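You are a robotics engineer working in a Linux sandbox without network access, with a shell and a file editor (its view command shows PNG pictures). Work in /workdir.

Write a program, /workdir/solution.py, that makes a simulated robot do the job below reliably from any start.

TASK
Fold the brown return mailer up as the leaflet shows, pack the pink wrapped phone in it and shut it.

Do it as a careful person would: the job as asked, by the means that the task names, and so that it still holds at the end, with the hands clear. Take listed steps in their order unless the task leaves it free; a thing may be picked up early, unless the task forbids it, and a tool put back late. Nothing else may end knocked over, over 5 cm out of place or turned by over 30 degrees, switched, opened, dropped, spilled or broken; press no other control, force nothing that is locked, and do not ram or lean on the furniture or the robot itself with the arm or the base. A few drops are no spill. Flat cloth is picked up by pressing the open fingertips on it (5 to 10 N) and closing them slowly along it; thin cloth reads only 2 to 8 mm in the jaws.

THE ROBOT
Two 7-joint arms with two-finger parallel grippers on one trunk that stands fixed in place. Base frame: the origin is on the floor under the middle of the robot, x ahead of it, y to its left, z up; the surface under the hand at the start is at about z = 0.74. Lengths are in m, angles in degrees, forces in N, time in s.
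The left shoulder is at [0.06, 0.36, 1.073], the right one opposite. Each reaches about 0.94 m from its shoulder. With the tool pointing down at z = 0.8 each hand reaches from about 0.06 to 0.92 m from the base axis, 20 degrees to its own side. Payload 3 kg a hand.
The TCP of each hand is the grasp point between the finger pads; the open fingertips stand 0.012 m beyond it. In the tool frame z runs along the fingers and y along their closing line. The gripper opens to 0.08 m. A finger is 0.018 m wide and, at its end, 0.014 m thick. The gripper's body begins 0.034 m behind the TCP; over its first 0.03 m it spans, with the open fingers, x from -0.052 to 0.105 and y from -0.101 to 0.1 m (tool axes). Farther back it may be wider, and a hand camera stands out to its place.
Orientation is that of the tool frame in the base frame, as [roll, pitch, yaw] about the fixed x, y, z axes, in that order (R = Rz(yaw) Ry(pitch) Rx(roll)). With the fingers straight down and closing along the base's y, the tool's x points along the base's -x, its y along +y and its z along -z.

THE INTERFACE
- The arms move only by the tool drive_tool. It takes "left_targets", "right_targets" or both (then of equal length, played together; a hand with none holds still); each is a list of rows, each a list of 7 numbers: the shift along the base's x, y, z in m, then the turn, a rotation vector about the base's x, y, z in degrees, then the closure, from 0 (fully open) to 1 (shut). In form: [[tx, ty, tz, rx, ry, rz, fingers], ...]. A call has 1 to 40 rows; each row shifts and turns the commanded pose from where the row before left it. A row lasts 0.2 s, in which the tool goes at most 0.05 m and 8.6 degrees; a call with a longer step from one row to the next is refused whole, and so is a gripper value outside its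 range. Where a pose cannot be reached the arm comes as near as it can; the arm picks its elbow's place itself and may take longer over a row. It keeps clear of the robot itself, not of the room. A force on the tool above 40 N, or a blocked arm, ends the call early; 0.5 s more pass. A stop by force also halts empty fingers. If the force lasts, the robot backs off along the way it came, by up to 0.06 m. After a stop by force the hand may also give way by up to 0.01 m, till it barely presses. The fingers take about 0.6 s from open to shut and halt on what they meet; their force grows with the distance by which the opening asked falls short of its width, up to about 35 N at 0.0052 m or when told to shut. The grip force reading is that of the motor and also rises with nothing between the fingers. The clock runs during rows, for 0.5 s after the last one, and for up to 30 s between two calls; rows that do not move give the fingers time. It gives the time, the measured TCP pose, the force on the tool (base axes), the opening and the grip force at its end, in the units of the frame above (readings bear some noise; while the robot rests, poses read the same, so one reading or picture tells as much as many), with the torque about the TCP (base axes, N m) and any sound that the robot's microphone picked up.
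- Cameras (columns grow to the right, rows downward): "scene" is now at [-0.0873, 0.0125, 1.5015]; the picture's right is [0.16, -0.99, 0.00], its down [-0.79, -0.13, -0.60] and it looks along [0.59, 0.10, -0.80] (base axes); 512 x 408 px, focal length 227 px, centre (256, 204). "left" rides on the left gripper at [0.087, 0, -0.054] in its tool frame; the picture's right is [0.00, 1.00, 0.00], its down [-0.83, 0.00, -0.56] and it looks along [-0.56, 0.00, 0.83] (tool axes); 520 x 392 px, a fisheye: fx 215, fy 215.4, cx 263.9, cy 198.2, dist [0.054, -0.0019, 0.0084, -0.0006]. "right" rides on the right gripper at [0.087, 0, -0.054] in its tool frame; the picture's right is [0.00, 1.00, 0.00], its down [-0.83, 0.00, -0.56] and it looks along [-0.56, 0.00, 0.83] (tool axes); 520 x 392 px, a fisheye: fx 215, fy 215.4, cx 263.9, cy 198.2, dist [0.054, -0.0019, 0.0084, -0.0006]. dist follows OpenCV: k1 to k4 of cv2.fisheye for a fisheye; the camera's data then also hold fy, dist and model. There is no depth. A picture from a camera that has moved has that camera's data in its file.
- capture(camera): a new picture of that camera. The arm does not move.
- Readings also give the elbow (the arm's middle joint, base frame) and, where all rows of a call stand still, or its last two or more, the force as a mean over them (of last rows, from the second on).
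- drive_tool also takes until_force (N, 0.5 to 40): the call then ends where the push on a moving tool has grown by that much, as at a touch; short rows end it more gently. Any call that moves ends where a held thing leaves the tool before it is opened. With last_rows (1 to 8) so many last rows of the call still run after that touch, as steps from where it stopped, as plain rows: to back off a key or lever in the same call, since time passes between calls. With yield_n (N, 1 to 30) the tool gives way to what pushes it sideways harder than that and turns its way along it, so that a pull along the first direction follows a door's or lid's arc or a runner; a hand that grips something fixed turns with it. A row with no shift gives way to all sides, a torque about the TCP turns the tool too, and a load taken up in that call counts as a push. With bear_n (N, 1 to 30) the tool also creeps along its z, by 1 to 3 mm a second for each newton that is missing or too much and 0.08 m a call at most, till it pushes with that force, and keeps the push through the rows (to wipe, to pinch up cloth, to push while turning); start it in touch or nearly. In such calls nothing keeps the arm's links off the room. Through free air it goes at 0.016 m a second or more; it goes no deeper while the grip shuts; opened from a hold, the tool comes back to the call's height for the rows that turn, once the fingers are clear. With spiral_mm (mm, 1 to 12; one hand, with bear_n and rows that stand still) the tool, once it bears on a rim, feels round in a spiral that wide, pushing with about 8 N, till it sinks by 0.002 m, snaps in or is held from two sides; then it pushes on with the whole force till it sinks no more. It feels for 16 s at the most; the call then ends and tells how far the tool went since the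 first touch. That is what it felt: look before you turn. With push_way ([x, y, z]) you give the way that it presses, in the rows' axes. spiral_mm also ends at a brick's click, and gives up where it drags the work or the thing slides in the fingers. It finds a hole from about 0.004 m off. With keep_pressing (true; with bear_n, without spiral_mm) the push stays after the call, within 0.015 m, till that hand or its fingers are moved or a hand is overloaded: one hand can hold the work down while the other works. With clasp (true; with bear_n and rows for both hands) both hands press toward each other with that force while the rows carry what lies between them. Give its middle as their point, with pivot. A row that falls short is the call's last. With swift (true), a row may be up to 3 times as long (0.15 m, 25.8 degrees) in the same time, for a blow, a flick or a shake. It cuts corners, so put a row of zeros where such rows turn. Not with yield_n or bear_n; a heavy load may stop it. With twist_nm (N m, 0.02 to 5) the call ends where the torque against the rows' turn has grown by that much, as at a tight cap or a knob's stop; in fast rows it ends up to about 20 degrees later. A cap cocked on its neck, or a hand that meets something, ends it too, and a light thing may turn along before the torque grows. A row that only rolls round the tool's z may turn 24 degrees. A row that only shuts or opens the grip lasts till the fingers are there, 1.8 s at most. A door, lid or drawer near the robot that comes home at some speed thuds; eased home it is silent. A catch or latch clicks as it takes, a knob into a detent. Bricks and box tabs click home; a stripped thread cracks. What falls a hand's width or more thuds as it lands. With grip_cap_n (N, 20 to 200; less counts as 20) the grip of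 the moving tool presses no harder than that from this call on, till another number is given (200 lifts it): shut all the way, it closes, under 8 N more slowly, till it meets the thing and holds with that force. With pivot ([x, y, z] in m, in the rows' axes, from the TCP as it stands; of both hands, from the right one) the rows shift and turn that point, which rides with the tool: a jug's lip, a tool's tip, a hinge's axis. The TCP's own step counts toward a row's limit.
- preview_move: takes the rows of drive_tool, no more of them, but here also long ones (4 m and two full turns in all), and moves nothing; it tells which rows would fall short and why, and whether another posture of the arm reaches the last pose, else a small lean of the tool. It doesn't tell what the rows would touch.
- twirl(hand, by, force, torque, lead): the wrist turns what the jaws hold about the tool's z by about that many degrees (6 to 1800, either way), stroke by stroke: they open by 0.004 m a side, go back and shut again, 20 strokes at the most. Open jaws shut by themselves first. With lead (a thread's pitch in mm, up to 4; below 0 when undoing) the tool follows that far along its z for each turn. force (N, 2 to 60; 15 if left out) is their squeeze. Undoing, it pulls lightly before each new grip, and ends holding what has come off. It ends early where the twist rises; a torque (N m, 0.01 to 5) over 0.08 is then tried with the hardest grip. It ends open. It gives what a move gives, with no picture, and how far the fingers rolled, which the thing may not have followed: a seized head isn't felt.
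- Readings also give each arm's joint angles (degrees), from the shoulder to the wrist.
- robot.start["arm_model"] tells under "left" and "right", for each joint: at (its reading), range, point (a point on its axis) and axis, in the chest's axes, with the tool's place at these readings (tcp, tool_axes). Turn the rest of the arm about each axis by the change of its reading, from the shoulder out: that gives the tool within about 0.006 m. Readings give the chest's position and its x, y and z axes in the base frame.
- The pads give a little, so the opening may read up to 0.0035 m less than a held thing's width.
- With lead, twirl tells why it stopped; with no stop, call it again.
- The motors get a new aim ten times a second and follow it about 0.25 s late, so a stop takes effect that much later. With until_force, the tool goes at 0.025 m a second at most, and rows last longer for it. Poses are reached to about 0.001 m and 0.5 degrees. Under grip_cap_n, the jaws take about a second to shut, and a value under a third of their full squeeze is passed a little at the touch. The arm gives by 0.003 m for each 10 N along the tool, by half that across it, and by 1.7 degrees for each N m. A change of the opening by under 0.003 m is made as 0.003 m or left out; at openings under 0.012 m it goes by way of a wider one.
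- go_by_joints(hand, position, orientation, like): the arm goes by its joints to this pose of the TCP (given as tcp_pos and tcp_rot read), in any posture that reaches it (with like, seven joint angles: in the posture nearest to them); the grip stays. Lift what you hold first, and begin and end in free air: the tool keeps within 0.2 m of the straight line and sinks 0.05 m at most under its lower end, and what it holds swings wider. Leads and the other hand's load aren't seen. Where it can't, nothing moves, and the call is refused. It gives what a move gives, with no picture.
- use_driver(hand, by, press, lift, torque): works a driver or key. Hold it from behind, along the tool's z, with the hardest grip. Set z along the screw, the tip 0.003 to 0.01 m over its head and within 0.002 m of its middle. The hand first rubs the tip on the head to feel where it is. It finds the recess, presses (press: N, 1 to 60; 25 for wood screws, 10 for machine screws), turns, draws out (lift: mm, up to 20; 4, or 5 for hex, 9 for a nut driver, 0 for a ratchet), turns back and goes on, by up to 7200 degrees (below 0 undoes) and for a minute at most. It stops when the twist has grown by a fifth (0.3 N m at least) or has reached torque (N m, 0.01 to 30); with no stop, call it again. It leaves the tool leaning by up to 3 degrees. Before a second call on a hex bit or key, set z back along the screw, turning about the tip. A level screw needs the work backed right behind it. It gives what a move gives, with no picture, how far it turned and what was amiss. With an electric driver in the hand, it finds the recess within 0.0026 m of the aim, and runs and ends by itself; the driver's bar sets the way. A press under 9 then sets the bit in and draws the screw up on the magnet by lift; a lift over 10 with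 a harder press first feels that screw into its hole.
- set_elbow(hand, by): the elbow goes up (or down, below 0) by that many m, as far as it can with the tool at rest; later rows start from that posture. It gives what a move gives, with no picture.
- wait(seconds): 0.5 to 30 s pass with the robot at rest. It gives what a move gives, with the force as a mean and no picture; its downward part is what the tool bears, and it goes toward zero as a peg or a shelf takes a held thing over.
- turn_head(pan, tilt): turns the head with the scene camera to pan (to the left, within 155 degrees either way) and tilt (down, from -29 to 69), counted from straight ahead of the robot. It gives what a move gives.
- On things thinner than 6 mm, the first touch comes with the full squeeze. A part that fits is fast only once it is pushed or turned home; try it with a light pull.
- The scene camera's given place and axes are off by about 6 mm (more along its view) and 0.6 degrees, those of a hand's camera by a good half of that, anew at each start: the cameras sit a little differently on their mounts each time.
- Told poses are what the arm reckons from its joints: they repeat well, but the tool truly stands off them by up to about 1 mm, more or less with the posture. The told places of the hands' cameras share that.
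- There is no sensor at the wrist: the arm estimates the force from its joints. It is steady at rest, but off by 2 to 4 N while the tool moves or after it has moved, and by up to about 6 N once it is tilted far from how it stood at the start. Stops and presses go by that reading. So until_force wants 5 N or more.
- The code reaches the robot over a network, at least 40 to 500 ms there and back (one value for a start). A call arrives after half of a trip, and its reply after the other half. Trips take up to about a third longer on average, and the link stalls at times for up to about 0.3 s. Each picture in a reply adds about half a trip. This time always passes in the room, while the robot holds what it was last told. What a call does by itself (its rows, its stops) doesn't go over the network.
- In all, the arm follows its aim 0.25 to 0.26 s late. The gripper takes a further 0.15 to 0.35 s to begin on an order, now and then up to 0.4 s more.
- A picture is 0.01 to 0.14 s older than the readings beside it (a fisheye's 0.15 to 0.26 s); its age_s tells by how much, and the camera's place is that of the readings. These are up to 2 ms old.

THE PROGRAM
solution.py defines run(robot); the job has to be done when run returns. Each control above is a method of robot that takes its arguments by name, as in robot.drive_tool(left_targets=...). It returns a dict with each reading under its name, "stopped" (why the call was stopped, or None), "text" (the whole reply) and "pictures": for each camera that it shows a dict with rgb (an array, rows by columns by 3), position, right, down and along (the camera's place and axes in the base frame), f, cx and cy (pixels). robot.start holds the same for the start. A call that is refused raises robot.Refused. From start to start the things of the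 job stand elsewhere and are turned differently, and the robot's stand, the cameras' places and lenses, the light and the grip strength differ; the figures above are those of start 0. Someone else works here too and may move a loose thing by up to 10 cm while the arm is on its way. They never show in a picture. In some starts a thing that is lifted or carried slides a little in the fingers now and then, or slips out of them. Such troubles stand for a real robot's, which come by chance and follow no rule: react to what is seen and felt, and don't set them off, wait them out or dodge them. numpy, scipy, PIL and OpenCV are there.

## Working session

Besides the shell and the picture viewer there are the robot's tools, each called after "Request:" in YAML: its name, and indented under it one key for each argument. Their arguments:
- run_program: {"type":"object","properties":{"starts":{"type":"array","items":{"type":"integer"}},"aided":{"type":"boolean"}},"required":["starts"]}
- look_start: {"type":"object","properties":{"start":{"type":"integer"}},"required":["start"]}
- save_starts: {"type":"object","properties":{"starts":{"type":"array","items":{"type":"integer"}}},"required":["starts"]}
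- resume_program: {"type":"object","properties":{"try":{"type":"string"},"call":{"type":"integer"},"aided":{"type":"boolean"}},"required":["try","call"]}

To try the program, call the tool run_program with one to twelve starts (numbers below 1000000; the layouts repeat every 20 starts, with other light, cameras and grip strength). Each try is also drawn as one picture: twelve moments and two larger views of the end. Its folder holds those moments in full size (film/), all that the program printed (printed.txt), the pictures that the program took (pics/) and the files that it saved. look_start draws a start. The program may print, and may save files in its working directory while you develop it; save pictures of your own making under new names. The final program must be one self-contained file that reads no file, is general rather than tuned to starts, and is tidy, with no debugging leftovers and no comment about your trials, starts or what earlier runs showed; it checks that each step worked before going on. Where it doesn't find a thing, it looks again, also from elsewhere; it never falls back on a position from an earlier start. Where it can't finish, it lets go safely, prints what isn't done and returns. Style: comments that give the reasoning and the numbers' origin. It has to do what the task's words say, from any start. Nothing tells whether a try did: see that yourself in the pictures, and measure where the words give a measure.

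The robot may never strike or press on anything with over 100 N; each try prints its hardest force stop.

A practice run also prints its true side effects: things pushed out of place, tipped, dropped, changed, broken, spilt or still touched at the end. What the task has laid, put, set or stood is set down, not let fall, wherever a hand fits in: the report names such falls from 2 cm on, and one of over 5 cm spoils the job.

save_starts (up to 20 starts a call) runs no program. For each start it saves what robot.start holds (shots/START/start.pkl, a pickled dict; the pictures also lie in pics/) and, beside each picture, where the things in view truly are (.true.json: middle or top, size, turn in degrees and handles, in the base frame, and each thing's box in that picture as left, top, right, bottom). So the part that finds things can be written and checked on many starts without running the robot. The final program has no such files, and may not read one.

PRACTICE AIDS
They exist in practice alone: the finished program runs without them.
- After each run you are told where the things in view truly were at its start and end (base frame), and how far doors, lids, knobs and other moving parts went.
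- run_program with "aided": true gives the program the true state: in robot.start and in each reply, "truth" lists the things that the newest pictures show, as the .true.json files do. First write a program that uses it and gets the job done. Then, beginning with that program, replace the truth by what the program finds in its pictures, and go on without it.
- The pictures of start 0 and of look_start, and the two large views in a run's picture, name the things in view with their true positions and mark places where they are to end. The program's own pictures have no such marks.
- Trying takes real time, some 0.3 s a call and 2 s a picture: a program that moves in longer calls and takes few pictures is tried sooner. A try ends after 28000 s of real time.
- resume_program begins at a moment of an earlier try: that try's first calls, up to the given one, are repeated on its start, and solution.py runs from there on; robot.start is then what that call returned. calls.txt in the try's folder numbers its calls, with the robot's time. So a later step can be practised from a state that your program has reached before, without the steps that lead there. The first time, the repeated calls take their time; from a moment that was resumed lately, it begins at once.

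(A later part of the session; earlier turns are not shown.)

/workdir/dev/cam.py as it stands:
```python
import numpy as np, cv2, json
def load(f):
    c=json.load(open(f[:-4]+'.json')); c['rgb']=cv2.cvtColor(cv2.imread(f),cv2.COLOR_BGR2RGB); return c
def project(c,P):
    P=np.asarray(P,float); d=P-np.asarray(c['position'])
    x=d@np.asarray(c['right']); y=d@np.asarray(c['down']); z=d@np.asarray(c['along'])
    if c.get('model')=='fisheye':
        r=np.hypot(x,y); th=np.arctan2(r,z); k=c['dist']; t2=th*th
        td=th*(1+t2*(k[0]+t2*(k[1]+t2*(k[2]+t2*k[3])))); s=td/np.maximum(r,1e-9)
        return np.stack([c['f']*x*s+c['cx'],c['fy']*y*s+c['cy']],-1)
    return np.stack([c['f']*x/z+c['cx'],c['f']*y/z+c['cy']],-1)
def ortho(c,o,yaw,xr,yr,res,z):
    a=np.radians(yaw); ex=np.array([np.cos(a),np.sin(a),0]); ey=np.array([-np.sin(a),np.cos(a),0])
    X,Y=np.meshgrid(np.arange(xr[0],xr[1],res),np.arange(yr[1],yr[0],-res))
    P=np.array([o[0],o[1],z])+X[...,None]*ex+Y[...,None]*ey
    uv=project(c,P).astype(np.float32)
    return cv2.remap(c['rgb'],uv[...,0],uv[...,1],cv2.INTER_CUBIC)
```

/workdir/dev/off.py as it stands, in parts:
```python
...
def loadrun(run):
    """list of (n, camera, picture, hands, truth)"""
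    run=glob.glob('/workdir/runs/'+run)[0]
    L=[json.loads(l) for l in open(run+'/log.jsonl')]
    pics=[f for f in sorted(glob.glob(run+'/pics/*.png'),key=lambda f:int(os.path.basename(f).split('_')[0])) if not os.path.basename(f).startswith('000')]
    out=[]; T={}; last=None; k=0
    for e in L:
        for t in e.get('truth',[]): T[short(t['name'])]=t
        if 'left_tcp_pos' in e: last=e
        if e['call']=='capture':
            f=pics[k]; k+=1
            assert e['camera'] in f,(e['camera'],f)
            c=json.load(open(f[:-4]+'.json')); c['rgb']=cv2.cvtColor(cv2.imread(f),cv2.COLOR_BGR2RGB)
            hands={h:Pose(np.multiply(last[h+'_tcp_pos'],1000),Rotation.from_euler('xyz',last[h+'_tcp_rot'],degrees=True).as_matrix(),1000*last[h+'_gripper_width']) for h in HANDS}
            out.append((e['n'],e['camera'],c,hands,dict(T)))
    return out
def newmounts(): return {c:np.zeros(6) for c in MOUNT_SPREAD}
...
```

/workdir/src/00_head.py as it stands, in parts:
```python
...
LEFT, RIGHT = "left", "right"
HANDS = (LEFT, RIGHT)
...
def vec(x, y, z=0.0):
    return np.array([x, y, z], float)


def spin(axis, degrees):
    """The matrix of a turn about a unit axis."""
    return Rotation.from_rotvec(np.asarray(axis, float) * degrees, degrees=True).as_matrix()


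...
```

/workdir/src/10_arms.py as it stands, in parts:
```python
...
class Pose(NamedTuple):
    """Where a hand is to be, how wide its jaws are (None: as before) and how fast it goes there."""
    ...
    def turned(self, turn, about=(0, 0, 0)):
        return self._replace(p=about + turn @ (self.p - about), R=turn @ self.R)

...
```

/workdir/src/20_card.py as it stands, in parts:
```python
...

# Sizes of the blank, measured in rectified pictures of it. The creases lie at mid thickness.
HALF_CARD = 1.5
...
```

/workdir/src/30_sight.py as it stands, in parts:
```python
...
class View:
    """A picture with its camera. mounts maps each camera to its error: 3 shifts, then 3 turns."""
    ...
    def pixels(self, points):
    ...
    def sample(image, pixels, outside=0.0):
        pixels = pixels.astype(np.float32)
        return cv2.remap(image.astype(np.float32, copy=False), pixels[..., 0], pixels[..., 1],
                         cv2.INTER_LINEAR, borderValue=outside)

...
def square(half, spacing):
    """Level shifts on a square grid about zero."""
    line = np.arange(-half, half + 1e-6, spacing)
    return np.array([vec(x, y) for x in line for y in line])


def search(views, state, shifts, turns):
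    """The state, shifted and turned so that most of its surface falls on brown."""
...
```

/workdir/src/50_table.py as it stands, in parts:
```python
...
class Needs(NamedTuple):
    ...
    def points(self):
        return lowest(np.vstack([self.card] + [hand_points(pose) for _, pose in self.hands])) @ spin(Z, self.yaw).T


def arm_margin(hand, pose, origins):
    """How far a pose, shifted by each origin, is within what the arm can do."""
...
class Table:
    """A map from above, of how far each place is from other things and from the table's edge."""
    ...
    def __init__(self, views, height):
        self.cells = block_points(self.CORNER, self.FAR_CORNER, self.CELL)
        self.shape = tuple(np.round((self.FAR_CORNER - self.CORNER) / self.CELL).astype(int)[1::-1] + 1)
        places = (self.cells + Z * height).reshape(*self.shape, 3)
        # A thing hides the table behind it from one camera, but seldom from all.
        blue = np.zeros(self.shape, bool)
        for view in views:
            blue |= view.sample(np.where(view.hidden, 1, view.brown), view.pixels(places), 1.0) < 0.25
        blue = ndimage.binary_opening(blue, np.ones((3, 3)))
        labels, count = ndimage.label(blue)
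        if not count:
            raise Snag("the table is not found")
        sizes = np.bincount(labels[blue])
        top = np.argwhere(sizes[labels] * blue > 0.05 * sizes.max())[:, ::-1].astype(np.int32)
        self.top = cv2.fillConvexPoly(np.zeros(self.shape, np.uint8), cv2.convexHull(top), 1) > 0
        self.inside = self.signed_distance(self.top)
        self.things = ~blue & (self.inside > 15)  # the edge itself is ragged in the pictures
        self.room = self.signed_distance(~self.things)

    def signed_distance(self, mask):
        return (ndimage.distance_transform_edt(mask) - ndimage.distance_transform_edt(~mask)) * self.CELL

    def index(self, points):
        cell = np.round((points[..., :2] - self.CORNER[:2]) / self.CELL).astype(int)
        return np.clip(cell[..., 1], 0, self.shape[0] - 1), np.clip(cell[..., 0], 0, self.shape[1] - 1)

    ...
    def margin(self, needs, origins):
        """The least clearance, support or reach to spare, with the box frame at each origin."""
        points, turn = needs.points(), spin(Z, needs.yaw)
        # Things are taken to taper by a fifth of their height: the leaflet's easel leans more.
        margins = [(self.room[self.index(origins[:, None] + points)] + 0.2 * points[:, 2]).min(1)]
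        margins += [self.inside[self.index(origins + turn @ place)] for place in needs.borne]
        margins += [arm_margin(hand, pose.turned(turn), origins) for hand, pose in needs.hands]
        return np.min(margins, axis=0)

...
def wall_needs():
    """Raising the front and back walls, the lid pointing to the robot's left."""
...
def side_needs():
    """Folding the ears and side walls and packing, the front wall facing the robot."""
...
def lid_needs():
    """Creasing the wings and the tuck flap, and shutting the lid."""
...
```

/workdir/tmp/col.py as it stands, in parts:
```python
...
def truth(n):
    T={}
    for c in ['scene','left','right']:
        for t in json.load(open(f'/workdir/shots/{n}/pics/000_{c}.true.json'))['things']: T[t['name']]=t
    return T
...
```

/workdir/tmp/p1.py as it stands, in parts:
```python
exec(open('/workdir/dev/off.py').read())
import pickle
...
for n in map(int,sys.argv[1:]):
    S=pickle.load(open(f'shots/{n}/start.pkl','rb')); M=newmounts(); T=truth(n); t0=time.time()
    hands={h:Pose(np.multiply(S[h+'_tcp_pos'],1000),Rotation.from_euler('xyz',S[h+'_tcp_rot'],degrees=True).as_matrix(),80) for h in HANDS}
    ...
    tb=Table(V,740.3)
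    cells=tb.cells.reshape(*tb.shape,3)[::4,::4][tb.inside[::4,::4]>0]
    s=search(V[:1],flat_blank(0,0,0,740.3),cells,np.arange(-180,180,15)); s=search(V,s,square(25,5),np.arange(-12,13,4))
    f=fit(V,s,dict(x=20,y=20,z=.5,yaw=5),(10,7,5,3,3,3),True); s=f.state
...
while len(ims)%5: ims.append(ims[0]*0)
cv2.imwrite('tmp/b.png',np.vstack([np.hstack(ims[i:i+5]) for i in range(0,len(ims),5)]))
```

View /workdir/start0/pics/000_scene.png

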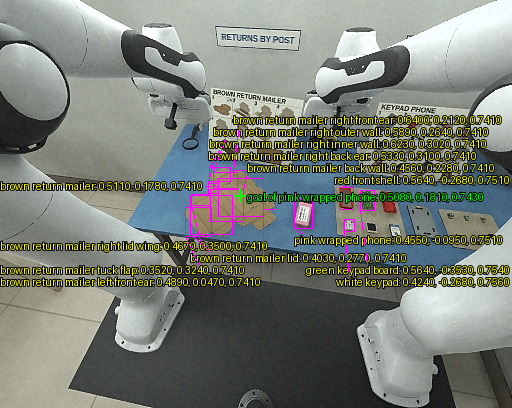

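```bash
cd /workdir; ls runs | tail -30; ls runs/085_start2 runs/085_start2/pics; ls shots; nproc; free -g
```

```text
059_start17
060_start17
061_start17
062_start17
063_start17
064_start17
065_start17
066_start17
067_start17
068_start17
069_start17
070_start17
071_start17
072_start17
073_start17
074_start17
075_start17
076_start17
077_start17
078_start17
079_start17
080_start17
081_start17
082_start17
083_start17
084_start2
085_start15
085_start16
085_start19
085_start2
runs/085_start2:
calls.txt
film
film.png
log.jsonl
pics
printed.txt
solution.py

runs/085_start2/pics:
000_left.json
000_left.png
000_right.json
000_right.png
000_scene.json
000_scene.png
005_scene.json
005_scene.png
006_left.json
006_left.png
007_right.json
007_right.png
009_left.json
009_left.png
010_right.json
010_right.png
013_left.json
013_left.png
014_right.json
014_right.png
017_left.json
017_left.png
018_right.json
018_right.png
0
1
10
11
12
13
14
15
16
17
18
19
2
3
4
5
6
7
8
9
2
               total        used        free      shared  buff/cache   available
Mem:               3           0           3           0           0           3
Swap:              0           0           0
```

```bash
cd /workdir; cat > tmp/d1.py <<'E'
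exec(open('/workdir/dev/off.py').read())
import pickle
sys.path.insert(0,'tmp'); sys.path.insert(0,'dev')
n=int(sys.argv[1])
S=pickle.load(open(f'shots/{n}/start.pkl','rb')); M=newmounts()
hands={h:Pose(np.multiply(S[h+'_tcp_pos'],1000),Rotation.from_euler('xyz',S[h+'_tcp_rot'],degrees=True).as_matrix(),80) for h in HANDS}
V=[View(c,S['pictures'][c],hands,M) for c in ('scene',LEFT,RIGHT)]
tb=Table(V,740.3)
ims=[]
for v in V:
    im=v.picture['rgb'][...,::-1].copy(); e=np.repeat(((v.evidence+1)*127).astype(np.uint8)[...,None],3,2)
    ims.append(cv2.resize(np.vstack([im,e]),(500,780)))
m=np.full((*tb.shape,3),60,np.uint8); m[tb.top]=(160,110,60); m[tb.things]=255
m=np.ascontiguousarray(m.transpose(1,0,2)[::-1,::-1])
cv2.imwrite('tmp/b.png',np.hstack(ims+[cv2.resize(m,(500,780))]))
print(tb.shape,tb.cells.shape,tb.cells[:3])
E
python3 tmp/d1.py 0
```

```text
(np.int64(331), np.int64(241)) (79771, 3) [[   0. -750.    0.]
 [   5. -750.    0.]
 [  10. -750.    0.]]
```

View /workdir/tmp/b.png

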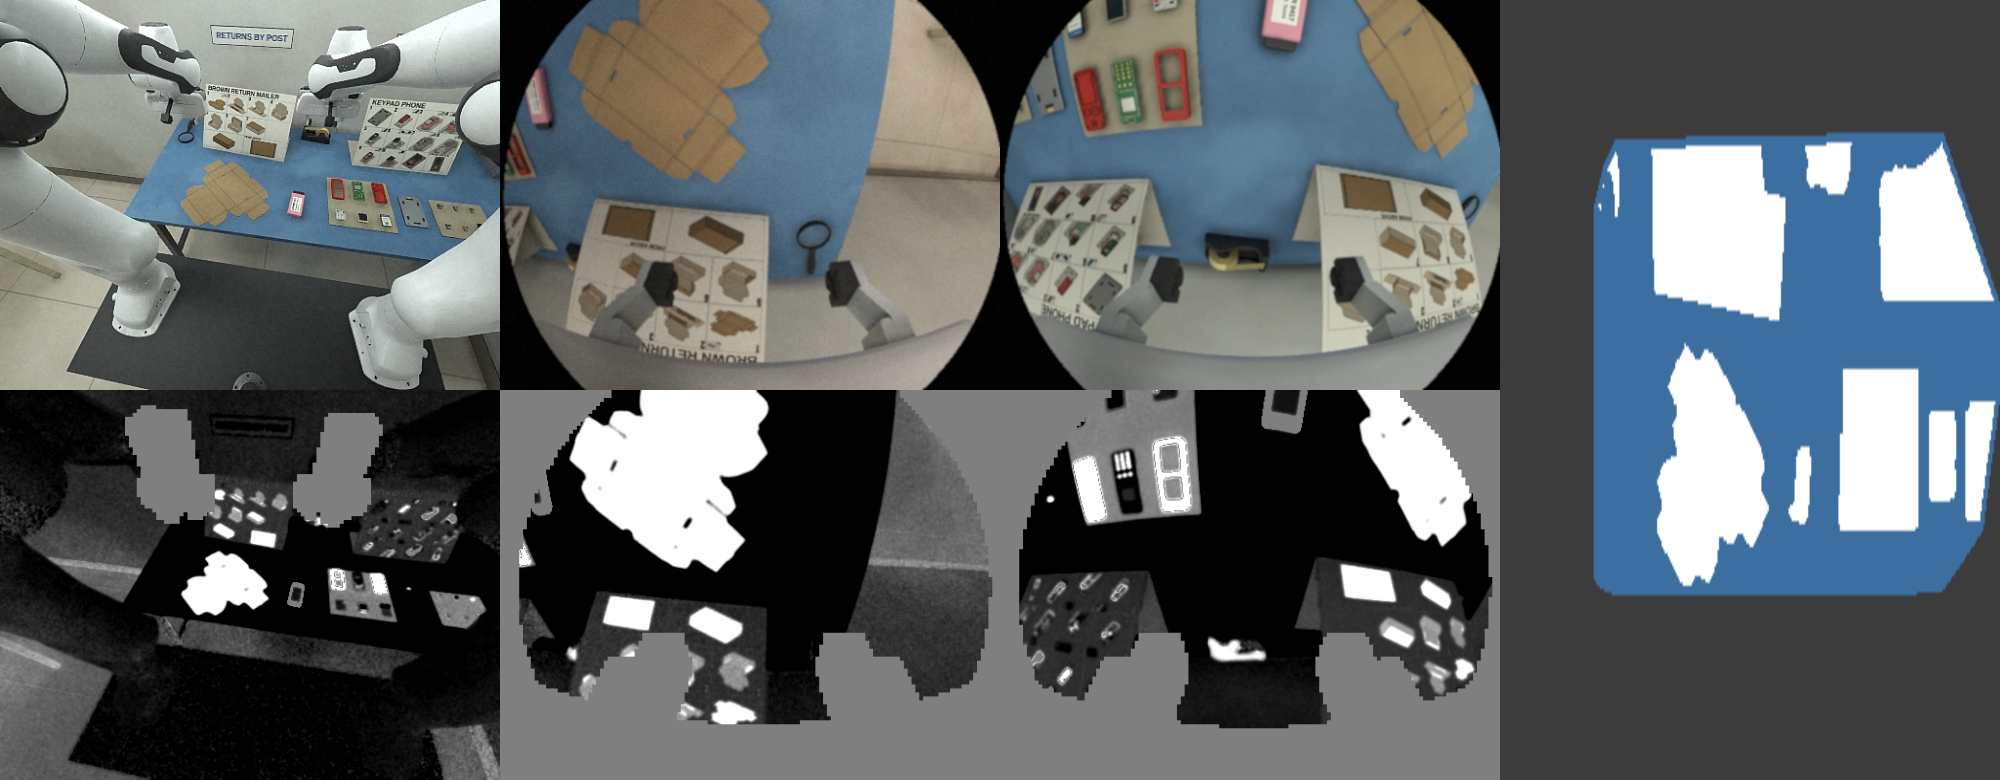

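```bash
cd /workdir; python3 - <<'E'
s=open('tmp/p1.py').read()
s=s.replace("cells=tb.cells.reshape(*tb.shape,3)[::4,::4][tb.inside[::4,::4]>0]","cells=tb.cells.reshape(*tb.shape,3)[::2,::2][(tb.room<-25)[::2,::2]]; cells=cells[V[0].sample(V[0].evidence,V[0].pixels(cells+Z*740)[None])[0]>0]")
s=s.replace("np.arange(-180,180,15)); s=search(V,s,square(25,5),np.arange(-12,13,4))","np.arange(-180,180,6)); s=search(V,s,square(15,5),np.arange(-6,7,3))")
open('tmp/p1.py','w').write(s)
E
time python3 tmp/p1.py 0 1 2 3 4
```

```text
0 blank 1,-0,-0 0.99 phone 6,1,0 Traceback (most recent call last):
  File "/workdir/tmp/p1.py", line 18, in <module>
    N=[wall_needs(),side_needs(),lid_needs()]; sp=[tb.best_spot(nd,l) for nd,l in zip(N,(vec(440,110),vec(440,110),vec(410,50)))]
                                                   ~~~~~~~~~~~~^^^^^^
  File "<string>", line 963, in best_spot
Snag: there is no room on the table to work

real	0m1.097s
user	0m1.081s
sys	0m0.224s
```

```bash
cd /workdir; cat > tmp/p2.py <<'E'
src=open('tmp/p1.py').read()
exec(src[:src.index("    N=[wall_needs()")])
print()
for nd,o in zip([wall_needs(),side_needs(),lid_needs()],(vec(440,110),vec(440,110),vec(410,50))):
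    turn=spin(Z,nd.yaw); o=o[None]; pts=nd.points(); r=tb.room[tb.index(o[:,None]+pts)]+0.2*pts[:,2]
    print('room',r.min(),pts[r.argmin()],'borne',[int(tb.inside[tb.index(o+turn@p)][0]) for p in nd.borne],'arm',[int(arm_margin(h,p.turned(turn),o)[0]) for h,p in nd.hands])
im=np.full((*tb.shape,3),60,np.uint8); im[tb.top]=(160,110,60); im[tb.things]=255
cv2.imwrite('tmp/b.png',cv2.resize(np.ascontiguousarray(im.transpose(1,0,2)[::-1,::-1]),None,fx=2,fy=2,interpolation=0))
E
python3 tmp/p2.py 0
```

```text
0 blank 1,-0,-0 0.99 phone 6,1,0 
room 85.0 [189.54 -34.04   0.  ] borne [-5, -5, 160, 220] arm [167, 88, 68, 216, 84]
room -63.95064091767284 [  38.18 -418.75  130.25] borne [100, 220, 100, 220] arm [173, 119, 229, 153, 139, 113, 68, 85, 211, 66, 95, 231, 172]
room -85.6968122048545 [  84.25 -397.64  146.52] borne [50, 190, 50, 190] arm [41, 97, 177, 174, 70, 111]
```

View /workdir/tmp/b.png

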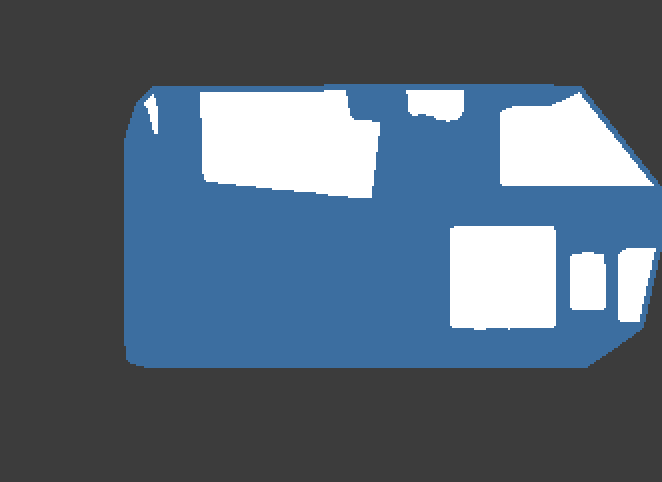

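```bash
cd /workdir; cat > tmp/d2.py <<'E'
import sys; sys.path.insert(0,'tmp'); sys.path.insert(0,'dev')
from col import truth
import numpy as np
A={}
for n in range(20):
    for k,t in truth(n).items():
        if 'mailer ' in k: continue
        A.setdefault(k,[]).append((n,t))
for k,v in A.items():
    t=v[0][1]
    c=np.array([x[1].get('centre',x[1].get('top',[0,0,0])) for x in v])*1000
    print(k,len(v),np.round(np.array(t.get('size',[0]))*1000),c.min(0).round(),c.max(0).round())
E
python3 tmp/d2.py; python3 - <<'E'
import cv2,numpy as np
ims=[cv2.imread(f'/workdir/shots/{n}/pics/000_scene.png')[60:290,70:470] for n in range(20)]
for n,i in enumerate(ims): cv2.putText(i,str(n),(3,14),0,0.5,(0,255,255),1)
cv2.imwrite('/workdir/tmp/b.png',np.vstack([np.hstack(ims[i:i+5]) for i in range(0,20,5)]))
E
```

```text
brown return mailer 20 [186. 103.   3.] [358. -22. 741.] [594. 270. 741.]
pink wrapped phone 20 [126.  56.  22.] [ 368. -228.  751.] [818.  44. 751.]
red front shell 14 [ 50. 112.  12.] [ 464. -368.  751.] [ 564. -218.  751.]
green keypad board 8 [ 45. 107.   2.] [ 464. -453.  754.] [ 564. -303.  754.]
white keypad 9 [35. 46.  5.] [ 374. -368.  756.] [ 424. -268.  756.]
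leaflet 7 [420. 193. 265.] [706.  88. 873.] [801. 212. 873.]
tape dispenser 3 [150.  58.  72.] [ 810. -230.  776.] [ 810. -180.  776.]
large parts board 5 [257. 255.  13.] [ 456. -454.  746.] [ 507. -304.  746.]
magnifying glass 1 [190.  83.  18.] [760. 510. 749.] [760. 510. 749.]
small display 2 [36. 42.  4.] [ 374. -453.  755.] [ 424. -403.  755.]
```

View /workdir/tmp/b.png

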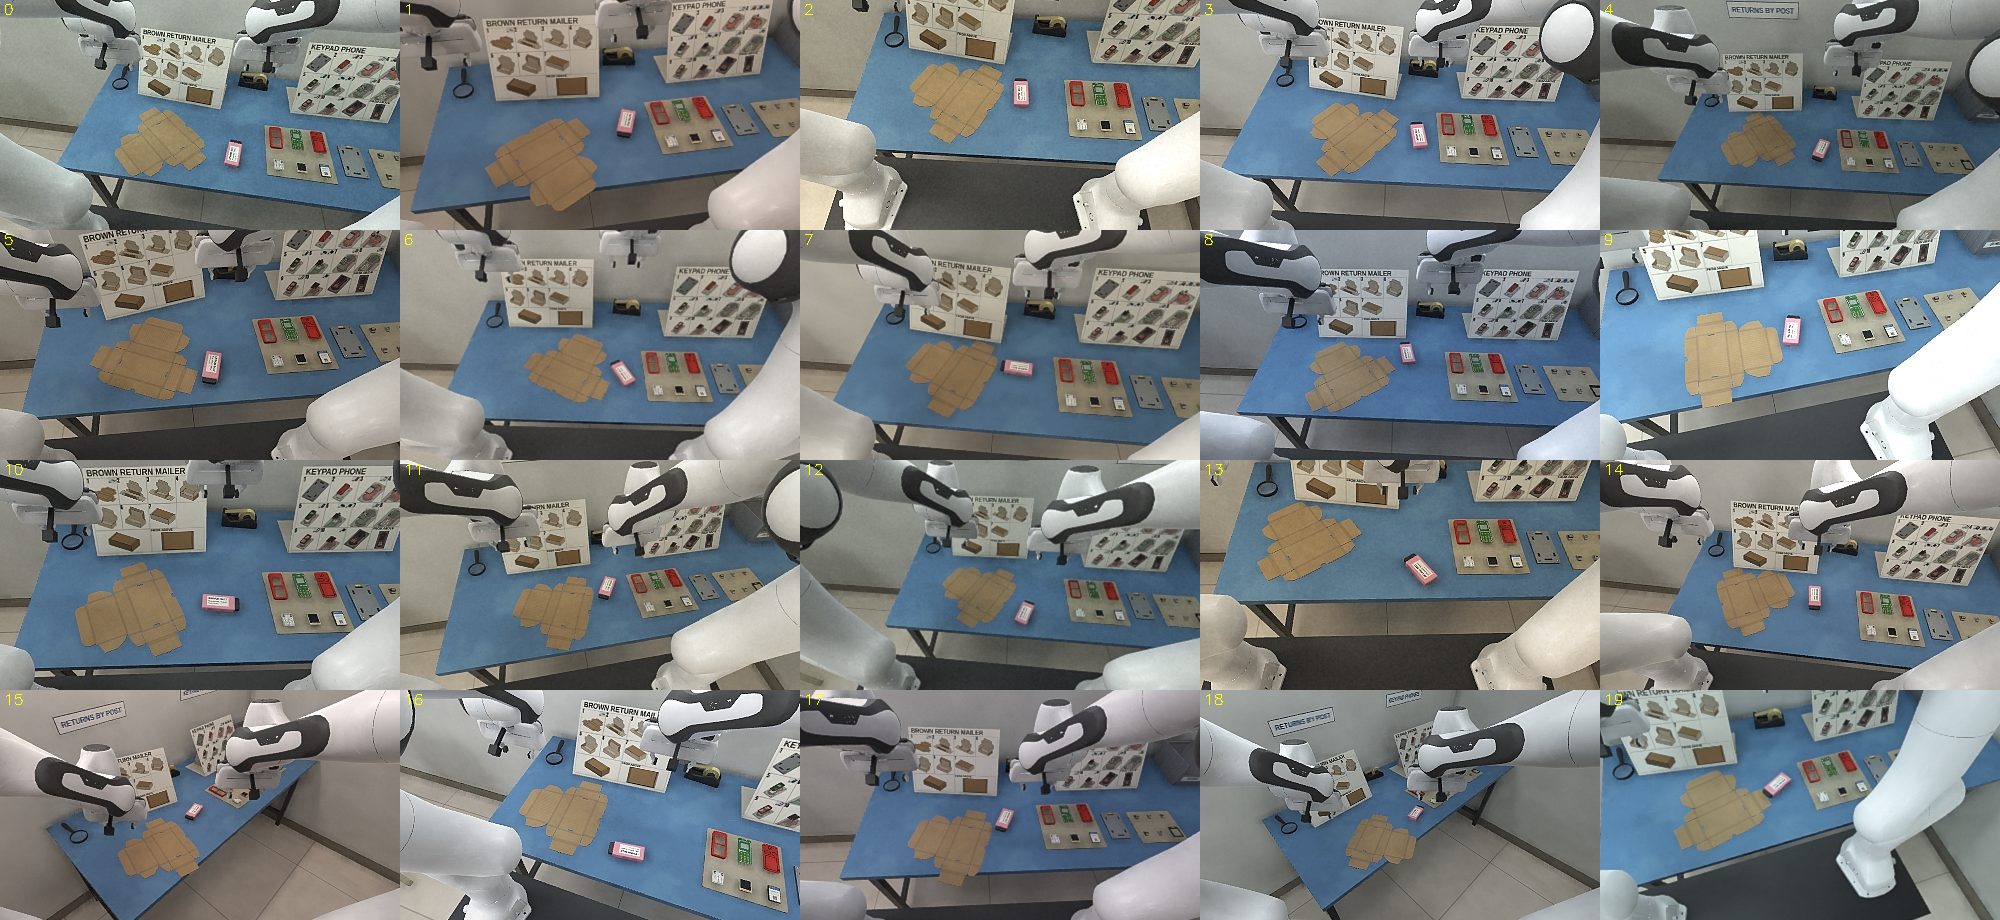

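```bash
cd /workdir; python3 - <<'E'
s=open('src/50_table.py').read()
s=s.replace('''        self.things = ~blue & (self.inside > 15)  # the edge itself is ragged in the pictures
        self.room = self.signed_distance(~self.things)
''','''        self.things = ~blue & (self.inside > 15)  # the edge itself is ragged in the pictures
''')
s=s.replace('''        self.room = self.signed_distance(~self.things)

    def margin''','''        self.room = self.signed_distance(~self.things)
        # What stands tall, like a leaflet, hides the table up to its edge. The rest are trays.
        tall = np.isin(labels, labels[self.things & (self.inside < 25)]) & self.things
        self.headroom = self.signed_distance(~tall)

    def margin''')
s=s.replace('''        # Things are taken to taper by a fifth of their height: the leaflet's easel leans more.
        margins = [(self.room[self.index(origins[:, None] + points)] + 0.2 * points[:, 2]).min(1)]
''','''        cells, height = self.index(origins[:, None] + points), points[:, 2]
        # Trays are under 30 mm high. Tall things taper by a fifth of their height: easels lean more.
        margins = [np.maximum(self.room[cells], height - 30).min(1), (self.headroom[cells] + 0.2 * height).min(1)]
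''')
open('src/50_table.py','w').write(s)
s=open('tmp/p1.py').read()
s=s.replace("[(tb.room<-25)[::2,::2]]","[tb.things[::2,::2]]")
s=s.replace("im[tb.things]=255","im[tb.things]=190; im[tb.headroom<0]=255")
open('tmp/p1.py','w').write(s)
E
time python3 tmp/p1.py $(seq 0 19)
```

```text
0 blank 1,-0,-0 0.99 phone 6,1,0 (470,110 30) (440,150 30) (410,70 24) cage 1 12 485,270,37 28 gap 0 park 331,-144 270 t2
1 blank 1,-3,1 0.91 phone -1,-1,-0 (470,110 30) (440,110 65) (400,50 34) cage 1 15 480,10,52 32 gap 0 park 558,-229 180 t2
2 blank -1,1,0 1.00 phone 2,1,1 Traceback (most recent call last):
  File "/workdir/tmp/p1.py", line 18, in <module>
    N=[wall_needs(),side_needs(),lid_needs()]; sp=[tb.best_spot(nd,l) for nd,l in zip(N,(vec(440,110),vec(440,110),vec(410,50)))]
                                                   ~~~~~~~~~~~~^^^^^^
  File "<string>", line 966, in best_spot
Snag: there is no room on the table to work

real	0m4.761s
user	0m4.799s
sys	0m0.271s
```

```bash
cd /workdir; python3 - <<'E'
s=open('tmp/p2.py').read()
s=s.replace("r=tb.room[tb.index(o[:,None]+pts)]+0.2*pts[:,2]","r=tb.headroom[tb.index(o[:,None]+pts)]+0.2*pts[:,2]").replace("im[tb.things]=255","im[tb.things]=190; im[tb.headroom<0]=255")
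open('tmp/p2.py','w').write(s)
E
python3 tmp/p2.py 2; cp tmp/b.png tmp/a.png; python3 tmp/d1.py 2
```

```text
2 blank -1,1,0 1.00 phone 2,1,1 
room -18.027756377319946 [189.54 -34.04   0.  ] borne [100, 100, 260, 320] arm [167, 88, 68, 216, 84]
room -18.027756377319946 [189.54 -34.04   0.  ] borne [200, 275, 200, 320] arm [173, 119, 229, 153, 139, 113, 68, 85, 211, 66, 95, 231, 172]
room -48.37107523023994 [  50.92 -429.59  158.14] borne [150, 290, 150, 290] arm [41, 97, 177, 174, 70, 111]
(np.int64(331), np.int64(241)) (79771, 3) [[   0. -750.    0.]
 [   5. -750.    0.]
 [  10. -750.    0.]]
```

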